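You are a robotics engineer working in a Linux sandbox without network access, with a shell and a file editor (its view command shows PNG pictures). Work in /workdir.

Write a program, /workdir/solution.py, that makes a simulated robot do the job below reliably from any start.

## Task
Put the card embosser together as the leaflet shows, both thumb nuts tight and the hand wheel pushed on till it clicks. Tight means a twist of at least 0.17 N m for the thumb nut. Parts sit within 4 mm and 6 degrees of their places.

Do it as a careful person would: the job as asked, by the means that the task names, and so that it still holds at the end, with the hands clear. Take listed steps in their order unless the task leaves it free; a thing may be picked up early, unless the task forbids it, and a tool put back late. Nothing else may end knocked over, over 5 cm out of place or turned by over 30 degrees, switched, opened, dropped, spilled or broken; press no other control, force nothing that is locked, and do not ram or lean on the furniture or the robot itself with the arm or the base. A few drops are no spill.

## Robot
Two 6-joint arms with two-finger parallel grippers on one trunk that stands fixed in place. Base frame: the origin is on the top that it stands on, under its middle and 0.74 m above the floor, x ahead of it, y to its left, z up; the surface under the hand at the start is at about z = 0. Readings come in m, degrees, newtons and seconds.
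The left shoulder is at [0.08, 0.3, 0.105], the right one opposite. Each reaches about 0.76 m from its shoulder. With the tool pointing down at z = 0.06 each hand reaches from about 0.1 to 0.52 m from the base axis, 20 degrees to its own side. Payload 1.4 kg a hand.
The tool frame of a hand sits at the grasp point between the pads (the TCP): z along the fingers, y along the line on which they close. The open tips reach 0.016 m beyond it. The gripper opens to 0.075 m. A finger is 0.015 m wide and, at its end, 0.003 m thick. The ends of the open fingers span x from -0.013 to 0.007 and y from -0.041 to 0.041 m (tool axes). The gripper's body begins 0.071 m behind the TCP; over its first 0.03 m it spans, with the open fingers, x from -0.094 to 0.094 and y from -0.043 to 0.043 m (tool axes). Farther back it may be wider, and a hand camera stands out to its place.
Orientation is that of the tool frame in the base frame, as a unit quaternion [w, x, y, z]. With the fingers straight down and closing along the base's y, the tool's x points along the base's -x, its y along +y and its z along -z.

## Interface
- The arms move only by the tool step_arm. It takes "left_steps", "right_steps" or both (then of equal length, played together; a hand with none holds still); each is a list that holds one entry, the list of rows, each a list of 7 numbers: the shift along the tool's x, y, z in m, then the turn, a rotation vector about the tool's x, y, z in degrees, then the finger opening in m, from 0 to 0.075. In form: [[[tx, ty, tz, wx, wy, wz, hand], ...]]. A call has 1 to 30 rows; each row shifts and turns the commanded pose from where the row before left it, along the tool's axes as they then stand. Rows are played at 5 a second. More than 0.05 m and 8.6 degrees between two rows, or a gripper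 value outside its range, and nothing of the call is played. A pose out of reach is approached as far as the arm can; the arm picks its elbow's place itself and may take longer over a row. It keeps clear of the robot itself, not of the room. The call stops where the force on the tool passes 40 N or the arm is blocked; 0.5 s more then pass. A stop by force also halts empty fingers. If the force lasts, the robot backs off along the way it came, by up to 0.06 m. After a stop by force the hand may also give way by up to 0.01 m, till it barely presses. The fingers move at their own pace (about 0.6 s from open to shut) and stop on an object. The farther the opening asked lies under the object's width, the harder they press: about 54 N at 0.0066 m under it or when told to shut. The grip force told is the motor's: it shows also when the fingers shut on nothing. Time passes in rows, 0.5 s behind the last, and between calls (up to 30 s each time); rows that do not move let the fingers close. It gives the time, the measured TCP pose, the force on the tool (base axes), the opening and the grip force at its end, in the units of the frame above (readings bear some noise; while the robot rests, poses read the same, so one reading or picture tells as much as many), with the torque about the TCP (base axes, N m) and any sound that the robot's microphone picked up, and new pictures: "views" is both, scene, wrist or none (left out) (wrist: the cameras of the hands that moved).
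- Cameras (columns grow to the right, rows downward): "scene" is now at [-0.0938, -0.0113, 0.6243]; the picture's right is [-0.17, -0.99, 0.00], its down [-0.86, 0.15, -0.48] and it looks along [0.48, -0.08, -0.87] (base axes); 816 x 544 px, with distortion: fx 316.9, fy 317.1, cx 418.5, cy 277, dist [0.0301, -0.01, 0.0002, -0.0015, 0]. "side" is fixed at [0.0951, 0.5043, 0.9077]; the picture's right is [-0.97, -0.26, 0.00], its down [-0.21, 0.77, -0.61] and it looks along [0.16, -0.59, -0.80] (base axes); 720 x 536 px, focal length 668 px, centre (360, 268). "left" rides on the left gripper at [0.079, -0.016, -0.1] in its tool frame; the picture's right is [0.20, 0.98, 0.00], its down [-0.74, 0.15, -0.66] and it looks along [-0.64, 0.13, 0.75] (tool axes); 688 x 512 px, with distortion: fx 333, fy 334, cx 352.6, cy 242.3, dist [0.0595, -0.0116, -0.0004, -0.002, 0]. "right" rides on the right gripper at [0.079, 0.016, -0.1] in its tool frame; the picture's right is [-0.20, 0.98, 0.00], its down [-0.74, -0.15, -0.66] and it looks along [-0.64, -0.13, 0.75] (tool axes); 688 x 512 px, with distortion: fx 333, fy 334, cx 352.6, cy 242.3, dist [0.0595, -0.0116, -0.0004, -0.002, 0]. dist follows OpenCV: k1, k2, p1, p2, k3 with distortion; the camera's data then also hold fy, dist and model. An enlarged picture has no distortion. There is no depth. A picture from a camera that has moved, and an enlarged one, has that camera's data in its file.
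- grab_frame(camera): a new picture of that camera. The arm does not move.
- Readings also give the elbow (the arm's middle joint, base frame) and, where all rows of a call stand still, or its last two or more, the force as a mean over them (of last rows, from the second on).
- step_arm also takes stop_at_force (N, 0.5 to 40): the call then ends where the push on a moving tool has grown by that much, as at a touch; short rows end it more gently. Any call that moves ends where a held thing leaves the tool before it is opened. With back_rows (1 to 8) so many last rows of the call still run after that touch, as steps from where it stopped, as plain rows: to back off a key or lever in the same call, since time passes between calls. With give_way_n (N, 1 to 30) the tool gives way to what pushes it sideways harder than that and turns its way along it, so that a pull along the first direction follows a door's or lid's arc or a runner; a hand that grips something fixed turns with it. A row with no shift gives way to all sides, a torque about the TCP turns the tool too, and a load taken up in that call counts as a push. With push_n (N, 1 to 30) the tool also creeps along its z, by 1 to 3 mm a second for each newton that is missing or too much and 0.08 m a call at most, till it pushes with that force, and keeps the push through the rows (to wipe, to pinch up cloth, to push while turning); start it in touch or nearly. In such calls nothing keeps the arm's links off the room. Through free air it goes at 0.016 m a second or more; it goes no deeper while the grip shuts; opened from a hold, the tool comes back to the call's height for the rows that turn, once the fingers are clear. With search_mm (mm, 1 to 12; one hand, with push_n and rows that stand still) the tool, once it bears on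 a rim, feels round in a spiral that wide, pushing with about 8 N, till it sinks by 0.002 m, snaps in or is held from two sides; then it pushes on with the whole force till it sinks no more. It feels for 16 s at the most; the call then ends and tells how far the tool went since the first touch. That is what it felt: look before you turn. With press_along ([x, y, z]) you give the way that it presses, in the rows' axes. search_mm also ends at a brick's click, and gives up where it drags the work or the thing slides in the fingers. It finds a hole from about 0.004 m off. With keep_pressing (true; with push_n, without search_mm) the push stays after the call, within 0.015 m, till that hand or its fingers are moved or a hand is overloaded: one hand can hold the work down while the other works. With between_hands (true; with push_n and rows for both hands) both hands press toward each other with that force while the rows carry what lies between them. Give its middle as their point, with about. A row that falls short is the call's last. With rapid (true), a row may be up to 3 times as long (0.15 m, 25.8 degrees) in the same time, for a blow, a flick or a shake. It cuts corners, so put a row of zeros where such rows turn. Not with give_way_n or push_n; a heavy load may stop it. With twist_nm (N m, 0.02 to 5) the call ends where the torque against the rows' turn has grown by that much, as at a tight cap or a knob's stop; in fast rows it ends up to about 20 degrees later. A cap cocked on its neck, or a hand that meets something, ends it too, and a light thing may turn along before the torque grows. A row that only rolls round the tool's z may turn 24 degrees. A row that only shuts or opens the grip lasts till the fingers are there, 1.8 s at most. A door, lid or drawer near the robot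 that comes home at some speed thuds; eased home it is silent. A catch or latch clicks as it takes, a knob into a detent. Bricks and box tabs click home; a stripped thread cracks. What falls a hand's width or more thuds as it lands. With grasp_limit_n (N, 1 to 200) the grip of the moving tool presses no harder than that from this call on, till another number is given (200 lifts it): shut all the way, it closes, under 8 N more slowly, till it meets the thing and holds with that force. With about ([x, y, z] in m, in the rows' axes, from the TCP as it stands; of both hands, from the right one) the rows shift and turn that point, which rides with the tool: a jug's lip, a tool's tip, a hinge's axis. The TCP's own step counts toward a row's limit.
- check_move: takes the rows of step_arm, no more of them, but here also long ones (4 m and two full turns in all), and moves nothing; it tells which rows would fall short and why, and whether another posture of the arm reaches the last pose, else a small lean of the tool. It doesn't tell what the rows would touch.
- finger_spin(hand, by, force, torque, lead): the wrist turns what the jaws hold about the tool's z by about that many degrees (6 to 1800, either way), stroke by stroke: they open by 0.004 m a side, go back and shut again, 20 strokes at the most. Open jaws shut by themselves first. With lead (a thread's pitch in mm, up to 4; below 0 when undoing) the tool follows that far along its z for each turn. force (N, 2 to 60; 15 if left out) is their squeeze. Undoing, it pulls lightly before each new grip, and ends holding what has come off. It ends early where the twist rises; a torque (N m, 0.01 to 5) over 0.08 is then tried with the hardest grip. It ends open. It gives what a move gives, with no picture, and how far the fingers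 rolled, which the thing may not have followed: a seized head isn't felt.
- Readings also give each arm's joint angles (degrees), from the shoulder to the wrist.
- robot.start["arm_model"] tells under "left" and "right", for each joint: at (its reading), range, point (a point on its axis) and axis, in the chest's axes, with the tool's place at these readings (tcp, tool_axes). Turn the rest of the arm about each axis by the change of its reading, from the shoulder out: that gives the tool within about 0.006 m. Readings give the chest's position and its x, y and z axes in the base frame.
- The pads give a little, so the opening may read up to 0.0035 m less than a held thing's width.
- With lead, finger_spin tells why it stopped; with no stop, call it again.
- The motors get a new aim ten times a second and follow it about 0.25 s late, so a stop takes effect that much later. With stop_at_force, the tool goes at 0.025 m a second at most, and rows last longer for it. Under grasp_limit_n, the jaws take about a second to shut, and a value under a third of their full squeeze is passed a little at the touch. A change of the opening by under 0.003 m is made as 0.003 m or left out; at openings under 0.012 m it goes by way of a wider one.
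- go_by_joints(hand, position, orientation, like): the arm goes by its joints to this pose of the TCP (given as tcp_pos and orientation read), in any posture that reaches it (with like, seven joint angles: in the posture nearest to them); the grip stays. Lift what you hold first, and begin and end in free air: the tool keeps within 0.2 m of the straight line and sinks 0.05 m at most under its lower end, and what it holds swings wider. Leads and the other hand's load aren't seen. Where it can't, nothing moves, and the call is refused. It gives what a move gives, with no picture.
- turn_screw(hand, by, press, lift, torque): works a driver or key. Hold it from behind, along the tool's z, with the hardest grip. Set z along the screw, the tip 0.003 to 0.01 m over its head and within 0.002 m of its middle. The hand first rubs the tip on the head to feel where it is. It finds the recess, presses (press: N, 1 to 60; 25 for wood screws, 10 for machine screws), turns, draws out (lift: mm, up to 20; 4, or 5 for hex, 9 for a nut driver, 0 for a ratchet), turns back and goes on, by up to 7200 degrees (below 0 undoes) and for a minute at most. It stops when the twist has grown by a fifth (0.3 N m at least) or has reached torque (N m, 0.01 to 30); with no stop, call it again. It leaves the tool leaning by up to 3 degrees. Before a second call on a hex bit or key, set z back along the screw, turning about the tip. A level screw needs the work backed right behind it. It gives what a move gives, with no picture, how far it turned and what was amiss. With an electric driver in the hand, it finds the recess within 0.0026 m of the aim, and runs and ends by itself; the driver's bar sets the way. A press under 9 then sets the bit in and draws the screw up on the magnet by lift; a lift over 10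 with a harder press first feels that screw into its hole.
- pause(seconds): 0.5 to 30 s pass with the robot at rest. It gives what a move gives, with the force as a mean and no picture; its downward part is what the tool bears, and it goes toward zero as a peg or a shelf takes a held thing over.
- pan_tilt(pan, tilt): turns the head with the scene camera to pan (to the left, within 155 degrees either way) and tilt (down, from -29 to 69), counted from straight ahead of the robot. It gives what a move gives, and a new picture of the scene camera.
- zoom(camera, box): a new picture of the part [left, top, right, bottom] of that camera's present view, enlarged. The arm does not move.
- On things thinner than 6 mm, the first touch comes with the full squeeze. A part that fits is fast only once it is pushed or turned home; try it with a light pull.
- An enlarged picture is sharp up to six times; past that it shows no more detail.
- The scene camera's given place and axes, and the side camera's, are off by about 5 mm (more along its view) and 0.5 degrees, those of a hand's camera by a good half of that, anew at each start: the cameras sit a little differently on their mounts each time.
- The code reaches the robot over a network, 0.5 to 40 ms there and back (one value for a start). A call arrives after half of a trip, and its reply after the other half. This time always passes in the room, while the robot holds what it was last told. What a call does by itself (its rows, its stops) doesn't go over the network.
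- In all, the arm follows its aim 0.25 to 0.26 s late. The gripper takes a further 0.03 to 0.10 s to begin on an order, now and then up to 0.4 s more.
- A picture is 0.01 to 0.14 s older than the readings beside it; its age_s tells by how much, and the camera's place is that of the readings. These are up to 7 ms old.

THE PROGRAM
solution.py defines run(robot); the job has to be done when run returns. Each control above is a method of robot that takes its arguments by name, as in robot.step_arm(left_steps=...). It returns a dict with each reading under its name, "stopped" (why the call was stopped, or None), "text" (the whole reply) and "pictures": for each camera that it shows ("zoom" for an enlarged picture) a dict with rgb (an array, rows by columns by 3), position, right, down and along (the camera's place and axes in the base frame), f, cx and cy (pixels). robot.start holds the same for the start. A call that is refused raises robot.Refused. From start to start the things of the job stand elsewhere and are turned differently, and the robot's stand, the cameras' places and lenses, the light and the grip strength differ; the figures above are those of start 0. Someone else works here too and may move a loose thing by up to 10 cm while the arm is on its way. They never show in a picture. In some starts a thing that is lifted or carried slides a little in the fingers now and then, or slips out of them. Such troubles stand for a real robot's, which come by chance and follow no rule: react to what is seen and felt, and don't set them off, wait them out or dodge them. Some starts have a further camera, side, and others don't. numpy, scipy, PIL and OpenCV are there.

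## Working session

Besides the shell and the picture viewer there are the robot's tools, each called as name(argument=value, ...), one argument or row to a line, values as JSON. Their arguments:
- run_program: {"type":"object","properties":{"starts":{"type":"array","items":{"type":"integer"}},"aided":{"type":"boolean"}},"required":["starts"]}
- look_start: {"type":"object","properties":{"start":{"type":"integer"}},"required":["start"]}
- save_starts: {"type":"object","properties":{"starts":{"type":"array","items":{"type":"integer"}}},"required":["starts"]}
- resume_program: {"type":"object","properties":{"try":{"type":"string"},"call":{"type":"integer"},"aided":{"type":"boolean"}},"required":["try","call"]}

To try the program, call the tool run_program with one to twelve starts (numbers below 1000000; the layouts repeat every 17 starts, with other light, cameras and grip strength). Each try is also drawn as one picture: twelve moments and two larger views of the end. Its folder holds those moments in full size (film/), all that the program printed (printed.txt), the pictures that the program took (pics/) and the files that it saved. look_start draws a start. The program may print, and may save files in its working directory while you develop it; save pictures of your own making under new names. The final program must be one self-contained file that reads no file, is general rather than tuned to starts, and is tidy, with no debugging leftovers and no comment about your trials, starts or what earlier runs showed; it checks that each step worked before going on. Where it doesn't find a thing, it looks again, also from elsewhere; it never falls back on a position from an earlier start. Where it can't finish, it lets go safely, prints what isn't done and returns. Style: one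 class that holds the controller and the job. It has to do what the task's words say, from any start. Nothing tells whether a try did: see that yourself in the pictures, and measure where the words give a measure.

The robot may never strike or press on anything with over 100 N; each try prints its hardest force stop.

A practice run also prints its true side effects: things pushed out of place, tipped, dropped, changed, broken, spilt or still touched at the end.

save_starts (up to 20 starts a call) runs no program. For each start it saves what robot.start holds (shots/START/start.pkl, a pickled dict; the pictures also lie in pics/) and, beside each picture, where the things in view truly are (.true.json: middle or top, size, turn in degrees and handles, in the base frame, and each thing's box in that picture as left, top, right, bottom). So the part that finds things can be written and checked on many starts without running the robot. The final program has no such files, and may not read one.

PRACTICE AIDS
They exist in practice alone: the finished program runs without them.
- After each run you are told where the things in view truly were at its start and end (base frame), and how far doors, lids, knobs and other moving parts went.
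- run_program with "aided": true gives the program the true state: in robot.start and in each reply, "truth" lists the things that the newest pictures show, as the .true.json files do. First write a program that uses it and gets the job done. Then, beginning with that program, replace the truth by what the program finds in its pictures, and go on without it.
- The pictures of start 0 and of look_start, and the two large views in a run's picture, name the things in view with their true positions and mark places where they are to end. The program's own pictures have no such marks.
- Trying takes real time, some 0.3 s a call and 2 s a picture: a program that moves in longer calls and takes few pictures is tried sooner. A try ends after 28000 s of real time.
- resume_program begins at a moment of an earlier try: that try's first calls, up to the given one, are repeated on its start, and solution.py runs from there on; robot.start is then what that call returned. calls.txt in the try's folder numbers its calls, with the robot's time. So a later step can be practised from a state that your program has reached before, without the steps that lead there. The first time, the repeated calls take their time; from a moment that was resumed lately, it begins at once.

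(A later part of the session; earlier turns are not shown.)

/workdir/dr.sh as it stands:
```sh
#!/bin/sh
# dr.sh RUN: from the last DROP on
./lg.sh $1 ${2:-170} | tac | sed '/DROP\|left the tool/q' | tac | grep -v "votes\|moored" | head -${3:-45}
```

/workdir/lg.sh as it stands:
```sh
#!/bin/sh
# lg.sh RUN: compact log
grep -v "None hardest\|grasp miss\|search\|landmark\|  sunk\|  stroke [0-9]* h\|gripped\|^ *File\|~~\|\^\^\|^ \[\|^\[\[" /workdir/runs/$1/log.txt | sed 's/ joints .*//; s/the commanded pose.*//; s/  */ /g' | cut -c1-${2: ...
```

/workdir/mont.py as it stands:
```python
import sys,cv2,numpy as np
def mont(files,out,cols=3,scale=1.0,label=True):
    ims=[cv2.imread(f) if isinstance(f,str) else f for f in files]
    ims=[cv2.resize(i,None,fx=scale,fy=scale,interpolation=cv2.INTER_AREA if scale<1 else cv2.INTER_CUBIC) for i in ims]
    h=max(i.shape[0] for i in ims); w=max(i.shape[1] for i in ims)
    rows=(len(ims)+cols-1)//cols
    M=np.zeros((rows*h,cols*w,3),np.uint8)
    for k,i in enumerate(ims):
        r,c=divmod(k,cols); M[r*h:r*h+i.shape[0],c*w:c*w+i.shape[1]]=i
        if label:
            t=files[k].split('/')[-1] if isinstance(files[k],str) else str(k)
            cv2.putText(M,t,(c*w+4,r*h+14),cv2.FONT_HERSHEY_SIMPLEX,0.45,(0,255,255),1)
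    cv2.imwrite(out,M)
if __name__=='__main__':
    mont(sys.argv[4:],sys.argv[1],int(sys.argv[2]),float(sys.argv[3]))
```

```bash
cd /workdir; grep -c DROP runs/051_*/log.txt | tr '\n' ' '; echo; ./lg.sh 051_start145 150 | grep -v "line up\|votes\|moored" | sed -n 1,60p; grep -n "placed\|search" runs/051_start145/log.txt | sed -n 10,50p | cut -c1-170
```

```text
runs/051_start142/log.txt:3 runs/051_start143/log.txt:1 runs/051_start144/log.txt:3 runs/051_start145/log.txt:2 runs/051_start146/log.txt:3 runs/051_start147/log.txt:3 runs/051_start148/log.txt:3 runs/051_start149/log.txt:3 runs/051_start150/log.txt:3 runs/051_start151/log.txt:3 runs/051_start152/log.txt:3 runs/051_start153/log.txt:2 
offset [ 0. 0.34 -0.57 -1.31 -0.4 2.73] mount [ 0. -4.8 0.6] [0.1 0. 0.1] frame [387.9 -61.3 -0.1] [0. 0. 0.5]
== call 19 t 50 real 152 feed table
 plan feed table ease 4.0 [-0. -1.2 53.1] [ 7.9 -7.9 89.8] [ 253. -209.1 2.3] [-0. 0. 0.5]
 seen in 4.5
 down 0.8 [-1.0, -1.2, 1.5]
 seen down 0.8
 placed 44 ('0.83 0.91', '[ 0.2 0.7 -0.5] [ 0. -0.1 0.1]')
== call 46 t 111 real 210 rubber roller
 plan rubber roller ease 3.9 [-0. -3.3 7. ] [ 19.6 -19.6 88.4] [ 412.1 -282.3 17.7] [-0. 0. 0.1]
 seen in 4.8
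 down 0.6 [-0.5, -0.2, -1.5]
 seen down 0.3
 placed 71 ('0.97 0.51', '[-0. -3. 0.1] [1.3 0. 0.3]')
 placed 71 ('0.98 0.50', '[-0. -3.1 0.2] [ 1.3 -0.3 0.3]')
 placed 73 ('0.93 0.78', '[ 0.4 -0.5 -0.4] [-0.4 -0. -0.2]')
== call 73 t 177 real 257 bearing block
 plan bearing block ease 3.6 [-1.9 0. 26.5] [ 0. -10. 0.] [ 285.6 -291.9 1.6] [-0. 0. 0.1]
 seen in 8.0
 down 2.4 [0.0, 0.9, -0.1]
 seen down 1.3
 placed 101 ('0.88 0.41', '[ 0.7 -0.4 -0.2] [-1.2 0.6 -0.4]')
== call 101 t 241 real 303 bearing block
 plan bearing block ease 2.2 [-2.9 0. 26.3] [ 0. -15. 0.] [ 285.8 -337.8 1.7] [-0. 0. -0.6]
 DROP 112 bearing block [ -1.3 59.1 116.3] [ 1.5 -1.4 0.2]
Trouble: dropped on purpose.
== call 117 t 270 real 319 bearing block
 see 118 bearing block NONE
 placed 118 None
 placed 118 ('0.76 0.93', '[-3.2 -0.2 43.8] [-1.5 0.9 -2.1]')
 placed 120 ('0.64 0.62', '[0.7 0.1 0.9] [0.3 0.1 1.6]')
== call 120 t 273 real 325 fluted roller
 plan fluted roller ease 4.0 [-0. -1.3 7.6] [ 7.9 -7.9 89.8] [ 474.9 -282. 18.7] [ 0. -0. 1.1]
 shaken 1.2 in -4.7
 shaken 1.7 in -4.6
 seen in -5.3
 shaken 1.2 in -4.9
 shaken 1.7 in -4.8
 seen in -5.5
Trouble: the way is out of reach.
== call 210 t 507 real 525 fluted roller
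 see 211 fluted roller NONE
 placed 211 None
 see 211 fluted roller NONE
 placed 211 None
 see 213 fluted roller NONE
 placed 213 None
 see 213 fluted roller NONE
 placed 213 None
 see 215 fluted roller NONE
 placed 215 None
 see 215 fluted roller NONE
 placed 215 None
 plan fluted roller ease 3.6 [-0. -1.3 7.6] [ 7.9 -7.9 89.8] [ 476.4 -277. 19.7] [ 0.9 -0. 1.6]
 shaken 1.2 in -5.9
 shaken 1.7 in -4.9
 seen in -4.6
Trouble: the way is out of reach.
== call 277 t 679 real 680 fluted roller
 see 278 fluted roller NONE
 placed 278 None
18:   search 17 pressure block 2.4s match 0.80 colour 1.00 share 1.00 [ 238.  -292.5    2. ] [-0.8  0.2  0.8]
19:   search 17 thumb nut 2.3s match 0.97 colour 1.00 share 1.00 [ 238.6 -381.9    5.9] [-0.7 -0.6 -0. ]
20:   search 17 thumb nut 1.3s match 0.96 colour 0.98 share 1.00 [ 288.2 -382.7    4. ] [-0.5 -0.5  0. ]
21:   search 19 hand wheel 3.7s match 0.89 colour 1.00 share 1.00 [ 344.3 -364.7   29.9] [-0.3  0.   0.9]
33:  placed 44 ('0.83 0.91', '[ 0.2  0.7 -0.5] [ 0.  -0.1  0.1]')
49:  placed 71 ('0.97 0.51', '[-0.  -3.   0.1] [1.3 0.  0.3]')
50:  placed 71 ('0.98 0.50', '[-0.  -3.1  0.2] [ 1.3 -0.3  0.3]')
51:  placed 73 ('0.93 0.78', '[ 0.4 -0.5 -0.4] [-0.4 -0.  -0.2]')
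64:  placed 101 ('0.88 0.41', '[ 0.7 -0.4 -0.2] [-1.2  0.6 -0.4]')
74:  placed 118 None
75:  placed 118 ('0.76 0.93', '[-3.2 -0.2 43.8] [-1.5  0.9 -2.1]')
76:  placed 120 ('0.64 0.62', '[0.7 0.1 0.9] [0.3 0.1 1.6]')
119:   search 210 fluted roller 7.0s match 0.92 colour 1.00 share 0.98 [ 474.8 -275.7   19.5] [-1.  -0.   0.7]
122:  placed 211 None
124:  placed 211 None
126:  placed 213 None
128:  placed 213 None
130:  placed 215 None
132:  placed 215 None
133:   search 218 fluted roller 7.6s match 0.96 colour 1.00 share 1.00 [ 475.2 -276.8   18.9] [1.1 0.  1.5]
134:   search 219 fluted roller 6.2s match 0.93 colour 0.98 share 1.00 [ 476.3 -276.9   19.9] [1.4 0.1 1.9]
136:   search 221 fluted roller 4.6s match 0.88 colour 1.00 share 0.95 [ 476.4 -274.6   18.8] [-1.1 -0.   0.9]
160:   search 277 fluted roller 3.5s match 0.95 colour 1.00 share 1.00 [ 475.7 -279.1   21.4] [-1.7 -0.   0.5]
163:  placed 278 None
165:  placed 278 None
167:  placed 280 None
169:  placed 280 None
171:  placed 282 None
173:  placed 282 None
174:   search 285 fluted roller 5.0s match 0.95 colour 1.00 share 1.00 [ 476.4 -279.    19. ] [1.  0.  1.3]
175:   search 286 fluted roller 4.3s match 0.91 colour 1.00 share 1.00 [ 478.1 -279.1   19.4] [1.3 0.1 2.4]
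177:   search 288 fluted roller 2.3s match 0.86 colour 1.00 share 0.93 [ 477.1 -278.6   19.2] [-1.2 -0.   0.4]
236:   search 408 fluted roller 3.6s match 0.90 colour 1.00 share 0.99 [ 475.4 -277.3   20. ] [-1.2  0.1  0.5]
239:  placed 409 None
241:  placed 409 None
243:  placed 411 None
245:  placed 411 None
247:  placed 413 None
249:  placed 413 None
250:   search 416 fluted roller 4.7s match 0.96 colour 1.00 share 1.00 [ 475.1 -277.2   19.3] [1.2 0.  1.4]
251:   search 417 fluted roller 3.0s match 0.95 colour 0.98 share 1.00 [ 475.5 -277.9   19.4] [1.  0.1 2.3]
```

```bash
cd /workdir && ./lg.sh 051_start149 150 | grep -v "votes\|moored" | sed -n '/hand wheel/,$p' | grep -v "line up" | head -120
```

```text
== call 709 t 1859 real 1294 hand wheel
 plan hand wheel ease 2.3 [0. 4.3 7.6] [-7.9 7.9 89.8] [ 311.8 -322.2 30. ] [-0. 0. 0.1]
 DROP 719 hand wheel [ 66.5 -16. 184.9] [ -5.4 -38.5 -0.2]
 ! 720 step_arm None heard: thud
Trouble: dropped on purpose.
== call 724 t 1894 real 1315 hand wheel
 see 725 hand wheel NONE
 placed 725 None
 see 725 hand wheel NONE
 placed 725 None
 see 727 hand wheel NONE
 placed 727 None
 see 727 hand wheel NONE
 placed 727 None
 see 729 hand wheel NONE
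 placed 729 None
 see 729 hand wheel NONE
 placed 729 None
 plan hand wheel ease -99.0 False [ 456.9 -180.7 12.1] [ 0.2 126.4 -128. ]
 stage 1.6 ('[ 455.3 -189.5 21.2] [ 30.6 -36.9 75.8]', '[196.4 -53.7 25.7] [ 0. 0. 29.6]', '[200.9 -61.5 34.7] [ 23.7 40.7 -57.1]')
 see 755 hand wheel NONE
 DROP 763 hand wheel [ 5.8 -99.9 165.5] [ 1.5 -83.3 88.9]
 ! 764 step_arm None heard: thud
Trouble: dropped on purpose.
== call 768 t 2010 real 1425 hand wheel
 see 769 hand wheel NONE
 placed 769 None
 see 769 hand wheel NONE
 placed 769 None
 see 771 hand wheel NONE
 placed 771 None
 see 771 hand wheel NONE
 placed 771 None
 see 773 hand wheel NONE
 placed 773 None
 see 773 hand wheel NONE
 placed 773 None
 plan hand wheel ease -99.0 False [ 329.4 -172.8 16.7] [-52.8 78. -53.3]
 stage 1.7 ('[ 324.9 -168.9 27.9] [ -4.5 -29.4 -63.1]', '[196.4 -53.7 25.7] [ 0. 0. 29.6]', '[200.9 -61.5 34.7] [ 23.7 40.7 -57.1]')
 see 799 hand wheel NONE
 see 799 hand wheel NONE
== call 799 t 2102 real 1522 hand wheel
 see 800 hand wheel NONE
 placed 800 None
 see 800 hand wheel NONE
 placed 800 None
 see 802 hand wheel NONE
 placed 802 None
 see 802 hand wheel NONE
 placed 802 None
 see 804 hand wheel NONE
 placed 804 None
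 see 804 hand wheel NONE
 placed 804 None
 plan hand wheel ease -99.0 False [ 330.1 -166.7 20. ] [-89.1 11.4 -10.7]
 stage 2.4 ('[ 332.4 -174.6 29.6] [ 25.9 34.8 -70.9]', '[196.4 -53.7 26.2] [-7.3 -4.2 59.5]', '[203.8 -58. 35.6] [ 54.1 -14.7 141. ]')
Trouble: the way is out of reach.
== call 854 t 2254 real 1648 hand wheel
 see 855 hand wheel NONE
 placed 855 None
 see 855 hand wheel NONE
 placed 855 None
 see 857 hand wheel NONE
 placed 857 None
 see 857 hand wheel NONE
 placed 857 None
 see 859 hand wheel NONE
 placed 859 None
 see 859 hand wheel NONE
 placed 859 None
 plan hand wheel ease -99.0 False [ 326.9 -161.6 22.8] [-93.6 16.7 -54.3]
 stage 2.8 ('[ 328. -171.1 31.1] [ 37.2 -43.6 104.6]', '[196.4 -53.7 25.7] [ 0. 0. 29.6]', '[198.6 -57.5 37.6] [ 10.5 18.1 -59.7]')
 see 886 hand wheel NONE
 see 886 hand wheel NONE
== call 886 t 2351 real 1731 hand wheel
 see 887 hand wheel NONE
 placed 887 None
 see 887 hand wheel NONE
 placed 887 None
 see 889 hand wheel NONE
 placed 889 None
 see 889 hand wheel NONE
 placed 889 None
 see 891 hand wheel NONE
 placed 891 None
 see 891 hand wheel NONE
 placed 891 None
 plan hand wheel ease -99.0 False [ 329. -173.8 16.7] [ -51.3 -125.5 77.9]
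 stage 1.7 ('[ 333.4 -175.3 28.5] [10.3 19. 19.6]', '[196.4 -53.7 26.2] [-7.3 -4.2 59.5]', '[203.8 -58. 35.6] [ 54.1 -14.7 141. ]')
Trouble: the way is out of reach.
== call 939 t 2500 real 1845 hand wheel
 see 940 hand wheel NONE
 placed 940 None
 see 940 hand wheel NONE
 placed 940 None
 see 942 hand wheel NONE
 placed 942 None
 see 942 hand wheel NONE
 placed 942 None
 see 944 hand wheel NONE
 placed 944 None
 see 944 hand wheel NONE
 placed 944 None
 plan hand wheel ease -99.0 False [ 332.1 -176.1 17.8] [-16.9 101.1 -82.2]
 stage 2.4 ('[ 334.5 -178.6 30. ] [13. 9.5 16.8]', '[206.3 -73.8 26.2] [-7.8 -2.1 29.6]', '[211.3 -82.5 34. ] [ 53.6 -31.2 110. ]')
== call 971 t 2611 real 1940 hand wheel
 plan hand wheel ease -99.0 False [ 327.6 -170.8 17.3] [-75.3 57.5 -57.1]
 stage 1.7 ('[ 325.6 -178.8 26.9] [ 36.9 28.7 -99. ]', '[196.4 -53.7 26.2] [-7.3 -4.2 59.5]', '[203.8 -58. 35.6] [ 54.1 -14.7 141. ]')
Trouble: the way is out of reach.
== call 996 t 2675 real 1979 hand wheel
 see 997 hand wheel NONE
 placed 997 None
 see 997 hand wheel NONE
 placed 997 None
 see 999 hand wheel NONE
 placed 999 None
 see 999 hand wheel NONE
 placed 999 None
 see 1001 hand wheel NONE
 placed 1001 None
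```

```bash
cd /workdir && python3 mont.py v/a.png 2 1 runs/051_start145/o118.jpg runs/051_start145/o120.jpg runs/051_start145/o101.jpg runs/051_start145/o210.jpg; cat runs/0{48,49,50,51}_start*/log.txt | awk '/^== call/{k=$8" "$9} /placed/ && !/None/{print k, $3, $4, $5,$6,$7,$8}' | sed "s/[(',]//g" | sort -k1,2 -k3n | awk '{k=$1" "$2; a[k]=a[k]" "$3} END{for(k in a) print k, a[k]}' | cut -c1-700
```

```text
pressure block  0.87 0.88 0.89 0.89 0.89 0.90 0.90 0.91 0.91 0.91 0.91 0.92 0.92 0.92 0.93 0.93 0.93 0.93 0.93 0.93 0.94 0.94 0.94 0.94 0.94 0.94 0.94 0.94 0.94 0.94 0.94 0.94 0.95 0.95 0.95 0.95 0.95 0.95 0.95 0.95 0.95 0.95 0.95 0.95 0.95 0.96 0.96 0.96 0.96 0.96 0.96 0.96 0.96 0.96 0.96 0.96 0.96 0.96 0.96 0.96 0.96 0.96 0.96 0.96 0.96 0.97 0.97 0.97 0.97 0.97 0.97 0.97 0.98 0.98 0.98 0.98 0.98 0.98 0.98 0.98 0.98 0.98 0.98 0.98 0.98 0.98 0.98 0.99 0.99 0.99 0.99 1.00
bearing block  0.64 0.76 0.87 0.88 0.88 0.88 0.89 0.91 0.92 0.92 0.92 0.92 0.92 0.92 0.92 0.92 0.92 0.92 0.93 0.93 0.93 0.93 0.94 0.94 0.94 0.94 0.95 0.95 0.95 0.95 0.95 0.95 0.95 0.95 0.95 0.95 0.95 0.95 0.95 0.95 0.96 0.96 0.96 0.96 0.96 0.96 0.96 0.97 0.97 0.97 0.97 0.97 0.97 0.97 0.97 0.97 0.97 0.98 0.98 0.98 0.98 0.98 0.98 0.99 0.99 0.99 0.99 0.99 0.99 0.99 0.99 0.99 0.99 0.99 0.99 0.99 0.99 0.99 0.99 1.00 1.00 1.00 1.00 1.00 1.00 1.00 1.00 1.00 1.00 1.00 1.00 1.00 1.00 1.00 1.00 1.00
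fluted roller  0.88 0.92 0.92 0.93 0.93 0.94 0.94 0.94 0.94 0.94 0.94 0.95 0.95 0.95 0.95 0.95 0.95 0.95 0.95 0.95 0.95 0.96 0.96 0.96 0.96 0.96 0.96 0.96 0.96 0.97 0.97 0.97 0.97 0.97 0.97 0.97 0.97 0.97 0.97 0.97 0.97 0.97 0.97 0.97 0.98 0.98 0.98 0.98 0.98 0.99 0.99
feed table  0.77 0.78 0.79 0.79 0.79 0.80 0.80 0.80 0.80 0.80 0.80 0.80 0.81 0.81 0.81 0.81 0.81 0.81 0.81 0.81 0.82 0.82 0.82 0.82 0.82 0.82 0.82 0.82 0.82 0.82 0.82 0.82 0.82 0.82 0.83 0.83 0.83 0.83 0.83 0.83 0.83 0.83 0.83 0.83 0.83 0.83 0.84 0.84
bridge plate  0.82 0.85 0.88 0.88 0.88 0.88 0.90 0.90 0.91 0.91 0.91 0.91 0.91 0.91 0.92 0.92 0.92 0.93 0.93 0.93 0.93 0.93 0.94 0.94 0.94 0.95 0.95 0.95 0.95 0.95 0.95 0.95 0.96 0.96 0.96 0.96 0.96 0.96 0.96 0.96 0.97 0.97 0.97 0.97 0.97 0.97 0.98 0.98 0.98 0.98 0.98 0.98 0.98 0.98 0.98 0.98 0.98 0.99 0.99 0.99 0.99 0.99 1.00 1.00 1.00 1.00 1.00 1.00 1.00
thumb nut  0.92 0.93 0.94 0.94 0.94 0.95 0.95 0.95 0.95 0.95 0.95 0.95 0.95 0.95 0.95 0.95 0.96 0.96 0.96 0.96 0.96 0.96 0.96 0.96 0.96 0.96 0.96 0.96 0.96 0.96 0.96 0.96 0.96 0.97 0.97 0.97 0.97 0.97 0.97 0.97 0.97 0.97 0.97 0.97 0.97 0.97 0.97 0.97 0.97 0.97 0.97 0.97 0.97 0.97 0.97 0.97 0.97 0.98 0.98 0.98 0.98 0.98 0.98 0.98 0.98 0.98 0.98 0.98 0.98 0.98 0.98 0.98 0.98 0.98 0.98 0.98 0.98 0.98 0.98 0.98 0.98 0.99 0.99 0.99 0.99 0.99 0.99 0.99 0.99 0.99 0.99 0.99 1.00 1.00 1.00 1.00 1.00 1.00 1.00 1.00
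rubber roller  0.92 0.93 0.93 0.94 0.94 0.95 0.95 0.95 0.95 0.96 0.96 0.96 0.96 0.96 0.96 0.96 0.96 0.96 0.96 0.96 0.96 0.96 0.96 0.96 0.96 0.96 0.96 0.96 0.97 0.97 0.97 0.97 0.97 0.97 0.97 0.97 0.97 0.97 0.97 0.97 0.97 0.97 0.97 0.98 0.98 0.98 0.98 0.98 0.98 0.98
hand wheel  0.86 0.86 0.87 0.90 0.90 0.90 0.90 0.91 0.91 0.91 0.92 0.92 0.92 0.92 0.92 0.93 0.93 0.93 0.93 0.94 0.94 0.94 0.94 0.95 0.95 0.95 0.95 0.95 0.95 0.96 0.96 0.96 0.96 0.96 0.97 0.97 0.98 0.98 0.99
```

View /workdir/v/a.png

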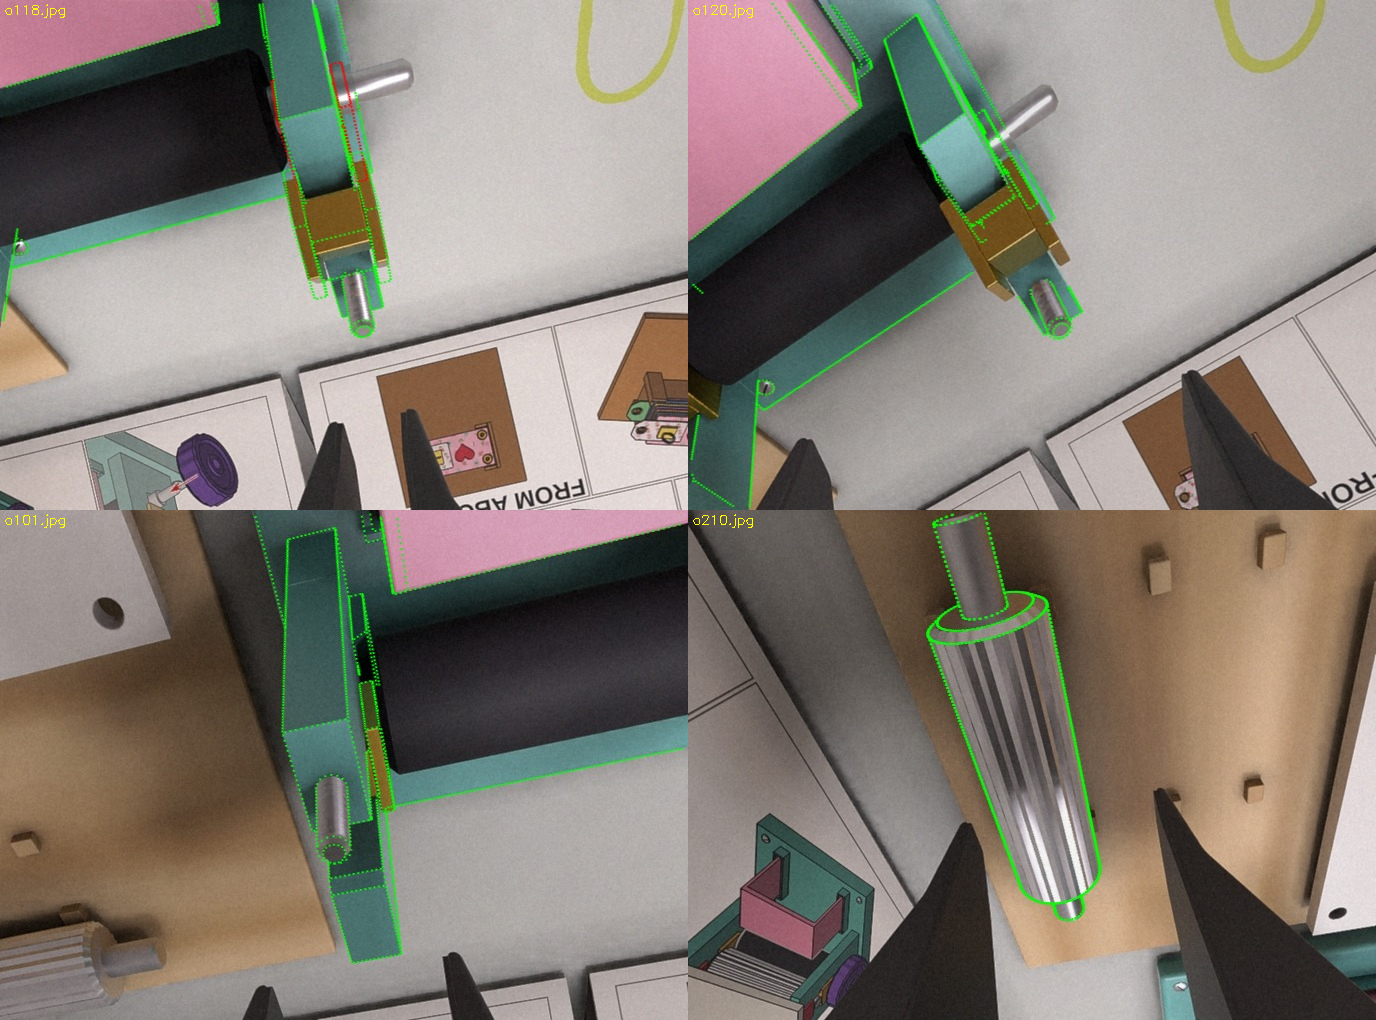

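```bash
cd /workdir && sed -n '/== call 768/,/== call 996/p' runs/051_start149/log.txt | grep -v "placed\|NONE\|votes" | cut -c1-200 | head -90; ls runs/051_start149/o{78,79,84,85}*.jpg
```

```text
== call 768 t 2010 real 1425 hand wheel
   search 776 hand wheel 1.5s None
   search 778 hand wheel 5.1s match 0.78 colour 1.00 share 0.56 [ 325.  -164.1   21.9] [113.1 -14.5 -10. ]
   search 779 hand wheel 1.6s match 0.90 colour 1.00 share 0.61 [ 329.7 -163.9   21.4] [-78.   12.6  -8.9]
   search 781 hand wheel 3.8s match 0.78 colour 1.00 share 1.00 [ 329.2 -171.5   14.9] [-88.    0.4   0.4]
   search 782 hand wheel 2.4s match 0.82 colour 1.00 share 1.00 [ 330.  -170.1   19.4] [100.9   0.3  -0.3]
   search 784 hand wheel 0.0s None
   search 786 hand wheel 4.8s match 0.70 colour 1.00 share 1.00 [ 329.9 -171.1   15.6] [-52.7  78.2 -52.9]
   search 787 hand wheel 1.9s match 0.93 colour 1.00 share 1.00 [ 328.7 -174.4   19.2] [100.9 -10.5 -12.7]
   search 789 hand wheel 2.9s None
   search 791 hand wheel 0.3s None
   search 793 hand wheel 3.7s None
   search 795 hand wheel 0.0s None
   search 797 hand wheel 8.6s None
  plan hand wheel ease -99.0 False [ 329.4 -172.8   16.7] [-52.8  78.  -53.3]
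  stage 1.7 ('[ 324.9 -168.9   27.9] [ -4.5 -29.4 -63.1]', '[196.4 -53.7  25.7] [ 0.   0.  29.6]', '[200.9 -61.5  34.7] [ 23.7  40.7 -57.1]')
   search 799 hand wheel 1.5s match 0.91 colour 1.00 share 1.00 [ 328.9 -168.6   19.2] [-78.5   0.1   0.1]
== call 799 t 2102 real 1522 hand wheel
   search 807 hand wheel 3.5s None
   search 809 hand wheel 5.3s None
   search 811 hand wheel 1.5s None
   search 813 hand wheel 6.6s match 0.76 colour 1.00 share 0.57 [ 324.9 -163.9   21.6] [-65.9   9.1 -12.7]
   search 814 hand wheel 2.5s match 0.89 colour 1.00 share 0.60 [ 329.  -164.4   20.7] [-77.9   0.4   0.6]
   search 816 hand wheel 3.5s None
   search 818 hand wheel 0.9s None
   search 821 hand wheel 0.0s None
   search 823 hand wheel 6.5s None
   search 825 hand wheel 0.0s None
   search 827 hand wheel 8.1s None
  plan hand wheel ease -99.0 False [ 330.1 -166.7   20. ] [-89.1  11.4 -10.7]
  stage 2.4 ('[ 332.4 -174.6   29.6] [ 25.9  34.8 -70.9]', '[196.4 -53.7  26.2] [-7.3 -4.2 59.5]', '[203.8 -58.   35.6] [ 54.1 -14.7 141. ]')
   search 829 hand wheel 2.8s match 0.79 colour 1.00 share 1.00 [ 325.6 -171.8   20.6] [-91.5 -14.   33.5]
  grasp miss [ 2.3 -2.6 -3.8] [ 0.6 -0.5  0.3]
  grasp miss [-2.1 -2.   2. ] [ 0.3 -0.1  0.1]
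  grasp miss [-0.6 -0.1  0.9] [ 0.  -0.2 -0.1]
  gripped 0.0507 55.1
Trouble: the way is out of reach.
   search 854 hand wheel 2.4s match 0.80 colour 1.00 share 1.00 [ 325.5 -168.5   19.7] [-85.9   0.9   0.9]
== call 854 t 2254 real 1648 hand wheel
   search 862 hand wheel 2.6s match 0.77 colour 1.00 share 1.00 [ 328.1 -170.3   14.8] [91.9  0.1 -0.1]
   search 863 hand wheel 1.6s match 0.81 colour 1.00 share 1.00 [ 326.8 -169.6   19.1] [-78.7   0.3   0.3]
   search 865 hand wheel 4.3s None
   search 867 hand wheel 2.0s None
   search 869 hand wheel 2.4s None
   search 871 hand wheel 6.3s match 0.72 colour 1.00 share 0.51 [ 324.9 -163.8   22.2] [ 18.1 101.2  83.2]
   search 872 hand wheel 1.1s match 0.87 colour 1.00 share 0.59 [ 328.8 -163.2   22. ] [101.3  -9.8 -13.1]
   search 874 hand wheel 0.2s None
   search 877 hand wheel 0.0s None
   search 879 hand wheel 3.8s None
   search 881 hand wheel 0.0s None
   search 883 hand wheel 4.9s None
  plan hand wheel ease -99.0 False [ 326.9 -161.6   22.8] [-93.6  16.7 -54.3]
  stage 2.8 ('[ 328.  -171.1   31.1] [ 37.2 -43.6 104.6]', '[196.4 -53.7  25.7] [ 0.   0.  29.6]', '[198.6 -57.5  37.6] [ 10.5  18.1 -59.7]')
   search 886 hand wheel 2.7s match 0.90 colour 0.98 share 0.86 [ 327.1 -169.3   17.4] [-70.2  51.3 -41.3]
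== call 886 t 2351 real 1731 hand wheel
   search 894 hand wheel 2.8s match 0.77 colour 1.00 share 1.00 [ 328.  -170.5   14.8] [92.  0. -0.]
   search 895 hand wheel 1.3s match 0.82 colour 1.00 share 1.00 [ 326.7 -169.6   18.7] [-78.9   0.4   0.4]
   search 897 hand wheel 4.6s match 0.70 colour 1.00 share 1.00 [ 327.8 -173.4   17.5] [109.3 -44.7 -28.5]
   search 898 hand wheel 1.7s match 0.92 colour 1.00 share 1.00 [ 328.3 -174.8   19. ] [-60.5  74.1 -61. ]
   search 900 hand wheel 2.8s None
   search 902 hand wheel 3.5s None
   search 904 hand wheel 8.0s match 0.75 colour 1.00 share 0.57 [ 324.7 -163.9   21.7] [113.  -14.4 -10. ]
   search 905 hand wheel 2.3s match 0.88 colour 1.00 share 0.62 [ 330.1 -164.    19.8] [102.4  -0.1   0.1]
   search 907 hand wheel 0.3s None
   search 910 hand wheel 0.0s None
   search 912 hand wheel 3.5s None
   search 914 hand wheel 0.0s None
   search 916 hand wheel 6.0s None
  plan hand wheel ease -99.0 False [ 329.  -173.8   16.7] [ -51.3 -125.5   77.9]
  stage 1.7 ('[ 333.4 -175.3   28.5] [10.3 19.  19.6]', '[196.4 -53.7  26.2] [-7.3 -4.2 59.5]', '[203.8 -58.   35.6] [ 54.1 -14.7 141. ]')
   search 918 hand wheel 1.2s match 0.85 colour 1.00 share 1.00 [ 323.8 -170.    18.1] [ 96.4 -33.8 -36.3]
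  grasp miss [ 3.8  0.9 -3.7] [-0.2 -0.1 -0.1]
  grasp miss [ 0.2  0.6 -1.8] [-0.1 -0.2 -0. ]
  gripped 0.0501 55.6
Trouble: the way is out of reach.
   search 939 hand wheel 1.3s match 0.89 colour 1.00 share 1.00 [ 329.  -170.8   18.2] [101.5   0.    0. ]
== call 939 t 2500 real 1845 hand wheel
   search 947 hand wheel 2.5s match 0.72 colour 1.00 share 1.00 [ 331.3 -174.7   26.8] [ -22.1   81.7 -129.8]
   search 948 hand wheel 1.3s match 0.80 colour 1.00 share 1.00 [ 329.9 -171.2   18.9] [-79.4   0.2   0.2]
   search 950 hand wheel 3.0s match 0.73 colour 1.00 share 1.00 [ 331.3 -175.7   17.8] [-17.  101.1 -82.3]
   search 951 hand wheel 1.3s match 0.92 colour 1.00 share 1.00 [ 331.8 -176.6   19.3] [-78.7 -12.2   9.6]
   search 953 hand wheel 1.3s None
   search 955 hand wheel 1.7s None
   search 957 hand wheel 3.9s match 0.73 colour 1.00 share 0.57 [ 326.9 -164.3   22.2] [113.3 -14.9  -9.7]
   search 958 hand wheel 1.1s match 0.88 colour 1.00 share 0.60 [ 331.1 -165.2   21.2] [-78.1  12.4  -9.2]
   search 960 hand wheel 0.3s None
   search 963 hand wheel 0.0s None
   search 965 hand wheel 2.6s None
   search 967 hand wheel 0.0s None
   search 969 hand wheel 6.9s None
runs/051_start149/o781.jpg
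runs/051_start149/o782.jpg
runs/051_start149/o784.jpg
runs/051_start149/o786.jpg
runs/051_start149/o787.jpg
runs/051_start149/o789.jpg
runs/051_start149/o791.jpg
runs/051_start149/o793.jpg
runs/051_start149/o795.jpg
runs/051_start149/o797.jpg
runs/051_start149/o799.jpg
runs/051_start149/o841.jpg
runs/051_start149/o845.jpg
runs/051_start149/o854.jpg
runs/051_start149/o855.jpg
runs/051_start149/o857.jpg
runs/051_start149/o859.jpg
```

```bash
cd /workdir && ./dr.sh 051_start150 200 70 | grep -v "placed\|NONE"
```

```text
 DROP 452 thumb nut [-18.3 -63.6 136.2] [ -0.7 0.4 -61.6]
 ! 453 step_arm None heard: thud
Trouble: dropped on purpose.
== call 457 t 1107 real 975 thumb nut
 plan thumb nut ease 2.8 [ 2. 0. 21.] [ 0. 10. 0.] [ 213.1 -386.4 4.6] [ 0.2 -1. 164.6]
== call 481 t 1165 real 1038 thumb nut
 plan thumb nut ease 0.6 [ 3. 0. 20.8] [ 0. 15. 0.] [ 202.5 -401.8 4.7] [ 0. -0.1 29.6]
 stage 2.2 ('[ 202.5 -393.4 24.3] [-27.3 27.4 86.5]', '[192.8 -53. -0.1] [ 0. 0. -60.7]', '[196.9 -60.4 19.4] [ 18.5 31.6 -58.7]')
== call 483 t 1184 real 1062 thumb nut
 plan thumb nut ease -0.8 [ 2. 0. 21.] [ 0. 10. 0.] [ 197.3 -398.7 4.4] [ 0. 0. -0.]
 stage -0.8 ('[ 199.2 -398.1 25.5] [-1.3 9.9 15. ]', '[192.8 -53. -0.1] [ 0. 0. -60.7]', '[193.8 -54.8 20.9] [ 5.3 9. -60.5]')
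== call 485 t 1217 real 1136 thumb nut
 plan thumb nut ease -0.8 [ 3. 0. 20.8] [ 0. 15. 0.] [ 205.3 -401.4 3.4] [ 0.1 -0.1 89.6]
 stage 2.6 ('[ 209. -395.1 23.6] [-15.5 27.1 58.2]', '[192.8 -53. -0.1] [ 0. 0. -60.7]', '[196.4 -59.4 20.1] [ 15.9 27.1 -59.2]')
== call 508 t 1282 real 1215 thumb nut
 plan thumb nut ease 0.2 [-2. 0. 21.] [ 0. -10. 0.] [188.2 -54.2 -5.5] [ -0.3 -0.2 -60.7]
 stage 0.2 ('[186.8 -52.6 15.5] [ -4.3 -9.6 -45.6]', '[192.8 -53. -0.1] [ 0. 0. -0.7]', '[190.8 -53. 20.9] [ -0.1 -10. -0.7]')
 stud 522 0.93 1.00 [-0.2 0.1 -0. ] [ 0. -0. 0.]
 gauge -2.8 aside 7.6
 line up 534 height 4.4 off [-1.53 1.37 -0.11]
 line up 537 height 6.1 off [ 0.1 0.55 -0.13]
 line up 540 height 5.8 off [-0.2 0.17 -0.13]
 seen in 5.2
 down 6.8 [0.6, 1.0, 0.6]
 seen down 6.1
 stroke 60 10
 twisted [ 0.5 0.41 -2.36] [ 2.07 -1.88 -3.08] 0.0235
 twisted [ 0.58 0.14 -0.48] [ 1.53 -2.16 -1. ] 0.0241
 twisted [0.37 0.45 1.45] [ 2.29 -2.06 0.54] 0.0232
 ! 650 step_arm stopped in row 9 (right hand): the torque grew by the amount asked; 
 stopped after 37 [0.05, -0.02, -0.08]
 ! 656 step_arm stopped in row 8 (right hand): the torque grew by the amount asked; 
 stopped after 28 [0.02, 0.02, -0.37]
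 ! 663 step_arm stopped in row 3 (right hand): the torque grew by the amount asked; 
 stopped after 4 [-0.04, -0.04, -0.14]
 final 0.5781001994392826
== call 669 t 1802 real 1516 thumb nut
 plan thumb nut ease -1.9 [ 3. 0. 20.8] [ 0. 15. 0.] [ 199. -401.5 2.4] [ 0.4 0.3 15. ]
 stage 2.3 ('[ 202.8 -395.3 22.6] [-15.2 27.3 58.7]', '[192.8 -53. -0.1] [ 0. 0. -60.7]', '[196.4 -59.4 20.1] [ 15.9 27.1 -59.2]')
== call 672 t 1827 real 1542 thumb nut
 plan thumb nut ease 3.1 [-4. 0. 20.5] [ 0. -20. 0.] [ 102.8 -190.3 8.7] [ 4.4 29.8 68.8]
== call 697 t 1919 real 1641 thumb nut
 plan thumb nut ease -99.0 False [ 103.4 -198.2 12.4] [-91.7 21. 47.3]
 stage 0.2 ('[ 103.1 -186.4 26.1] [ -5.3 23.1 108. ]', '[194.4 -55.9 4.4] [-29.1 17. 116.5]', '[197.9 -62.2 21.1] [ 48.5 -28.4 111.5]')
== call 699 t 1939 real 1660 thumb nut
 plan thumb nut ease -99.0 False [ 103.1 -197.7 12.9] [-82.8 59.7 82.7]
 stage 1.4 ('[ 103. -185.8 26.6] [ -4. 24.6 109. ]', '[194.4 -55.9 4.4] [-29.1 17. 116.5]', '[197.9 -62.2 21.1] [ 48.5 -28.4 111.5]')
 ! 702 step_arm None right hand out of reach, approached as far as the arm can: row 2 (row 2: the arm would meet the robot's body; short by 0.005 m and 0.0 degrees)
 ! 703 step_arm None right hand out of reach, approached as far as the arm can: row 1 (row 1: the arm would meet the robot's body; short by 0.013 m and 1.0 degrees)
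 ! 706 step_arm None right hand out of reach, approached as far as the arm can: row 1 (row 1: the arm would meet the robot's body; short by 0.034 m and 2.0 degrees)
 ! 709 step_arm None right hand out of reach, approached as far as the arm can: row 1 (row 1: the arm would meet the robot's body; short by 0.036 m and 2.0 degrees)
 ! 712 step_arm None right hand out of reach, approached as far as the arm can: row 1 (row 1: the arm would meet the robot's body; short by 0.038 m and 2.0 degrees)
 ! 715 step_arm None right hand out of reach, approached as far as the arm can: row 1 (row 1: the arm would meet the robot's body; short by 0.035 m and 2.0 degrees)
```

```bash
cd /workdir && python3 mont.py v/a.png 3 0.75 runs/051_start149/o{779,782,787,799,829,833,841,845,854}.jpg; python3 mont.py v/b.png 3 0.75 runs/051_start150/o{669,671,672,67[3-9],68*,69*}.jpg; sed -n '/== call 669/,/== call 699/p' runs/051_start150/log.txt | cut -c1-170
```

```text
== call 669 t 1802 real 1516 thumb nut
  plan thumb nut ease -1.9 [ 3.   0.  20.8] [ 0. 15.  0.] [ 199.  -401.5    2.4] [ 0.4  0.3 15. ]
  stage 2.3 ('[ 202.8 -395.3   22.6] [-15.2  27.3  58.7]', '[192.8 -53.   -0.1] [  0.    0.  -60.7]', '[196.4 -59.4  20.1] [ 15.9  27.1 -59.2]')
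   see 672 thumb nut NONE
   search 672 thumb nut 0.0s None
== call 672 t 1827 real 1542 thumb nut
   search 676 thumb nut 1.4s None
   search 678 thumb nut 11.6s None
   search 680 thumb nut 1.3s None
   search 682 thumb nut 0.0s None
   search 684 thumb nut 7.6s match 0.74 colour 0.95 share 1.00 [  99.7 -183.1    9.6] [-16.1  22.   73.6]
   search 685 thumb nut 1.8s match 0.73 colour 0.95 share 1.00 [ 102.8 -190.2    8.9] [-6.  28.  29.1]
   search 687 thumb nut 5.5s None
   search 689 thumb nut 12.0s None
   search 691 thumb nut 9.1s None
   search 693 thumb nut 5.1s None
   search 695 thumb nut 1.7s None
  plan thumb nut ease 3.1 [-4.   0.  20.5] [  0. -20.   0.] [ 102.8 -190.3    8.7] [ 4.4 29.8 68.8]
   see 697 thumb nut NONE
   search 697 thumb nut 2.7s match 0.98 colour 0.98 share 1.00 [ 103.4 -198.2   12.3] [-82.9  60.6  81.6]
== call 697 t 1919 real 1641 thumb nut
  plan thumb nut ease -99.0 False [ 103.4 -198.2   12.4] [-91.7  21.   47.3]
  stage 0.2 ('[ 103.1 -186.4   26.1] [ -5.3  23.1 108. ]', '[194.4 -55.9   4.4] [-29.1  17.  116.5]', '[197.9 -62.2  21.1] [ 48.5 -28.4 111.5]')
== call 699 t 1939 real 1660 thumb nut[ WARN:0@0.015] global loadsave.cpp:275 findDecoder imread_('runs/051_start149/o833.jpg'): can't open/read file: check file path/integrity
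Traceback (most recent call last):
  File "/workdir/mont.py", line 15, in <module>
    mont(sys.argv[4:],sys.argv[1],int(sys.argv[2]),float(sys.argv[3]))
    ~~~~^^^^^^^^^^^^^^^^^^^^^^^^^^^^^^^^^^^^^^^^^^^^^^^^^^^^^^^^^^^^^^
  File "/workdir/mont.py", line 4, in mont
    ims=[cv2.resize(i,None,fx=scale,fy=scale,interpolation=cv2.INTER_AREA if scale<1 else cv2.INTER_CUBIC) for i in ims]
         ~~~~~~~~~~^^^^^^^^^^^^^^^^^^^^^^^^^^^^^^^^^^^^^^^^^^^^^^^^^^^^^^^^^^^^^^^^^^^^^^^^^^^^^^^^^^^^^^^
cv2.error: OpenCV(4.12.0) /io/opencv/modules/imgproc/src/resize.cpp:4208: error: (-215:Assertion failed) !ssize.empty() in function 'resize'

[ WARN:0@0.009] global loadsave.cpp:275 findDecoder imread_('runs/051_start150/o671.jpg'): can't open/read file: check file path/integrity
Traceback (most recent call last):
  File "/workdir/mont.py", line 15, in <module>
    mont(sys.argv[4:],sys.argv[1],int(sys.argv[2]),float(sys.argv[3]))
    ~~~~^^^^^^^^^^^^^^^^^^^^^^^^^^^^^^^^^^^^^^^^^^^^^^^^^^^^^^^^^^^^^^
  File "/workdir/mont.py", line 4, in mont
    ims=[cv2.resize(i,None,fx=scale,fy=scale,interpolation=cv2.INTER_AREA if scale<1 else cv2.INTER_CUBIC) for i in ims]
         ~~~~~~~~~~^^^^^^^^^^^^^^^^^^^^^^^^^^^^^^^^^^^^^^^^^^^^^^^^^^^^^^^^^^^^^^^^^^^^^^^^^^^^^^^^^^^^^^^
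cv2.error: OpenCV(4.12.0) /io/opencv/modules/imgproc/src/resize.cpp:4208: error: (-215:Assertion failed) !ssize.empty() in function 'resize'
```

View /workdir/v/a.png

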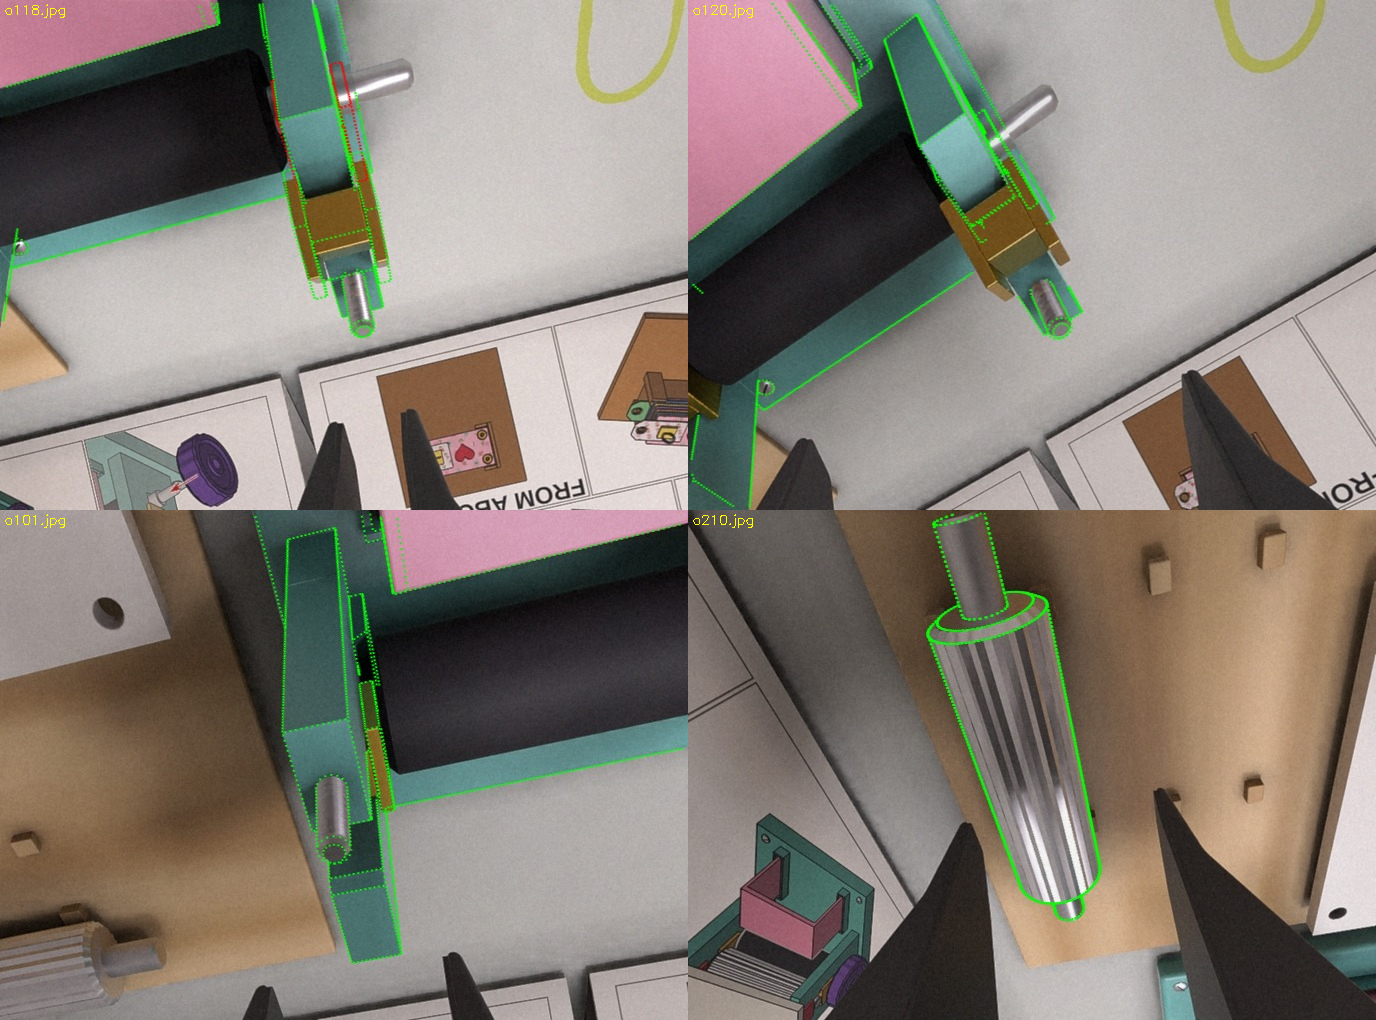

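```bash
cd /workdir && sed -i 's/    mont(sys.argv\[4:\]/    import os;mont([f for f in sys.argv[4:] if os.path.exists(f)]/' mont.py && python3 mont.py v/a.png 3 0.7 runs/051_start149/o{779,782,787,799,829,83*,841,845,854}.jpg; python3 mont.py v/b.png 3 0.7 runs/051_start150/o{669,672,676,684,685,697,699}.jpg
```

```text
(no output)
```

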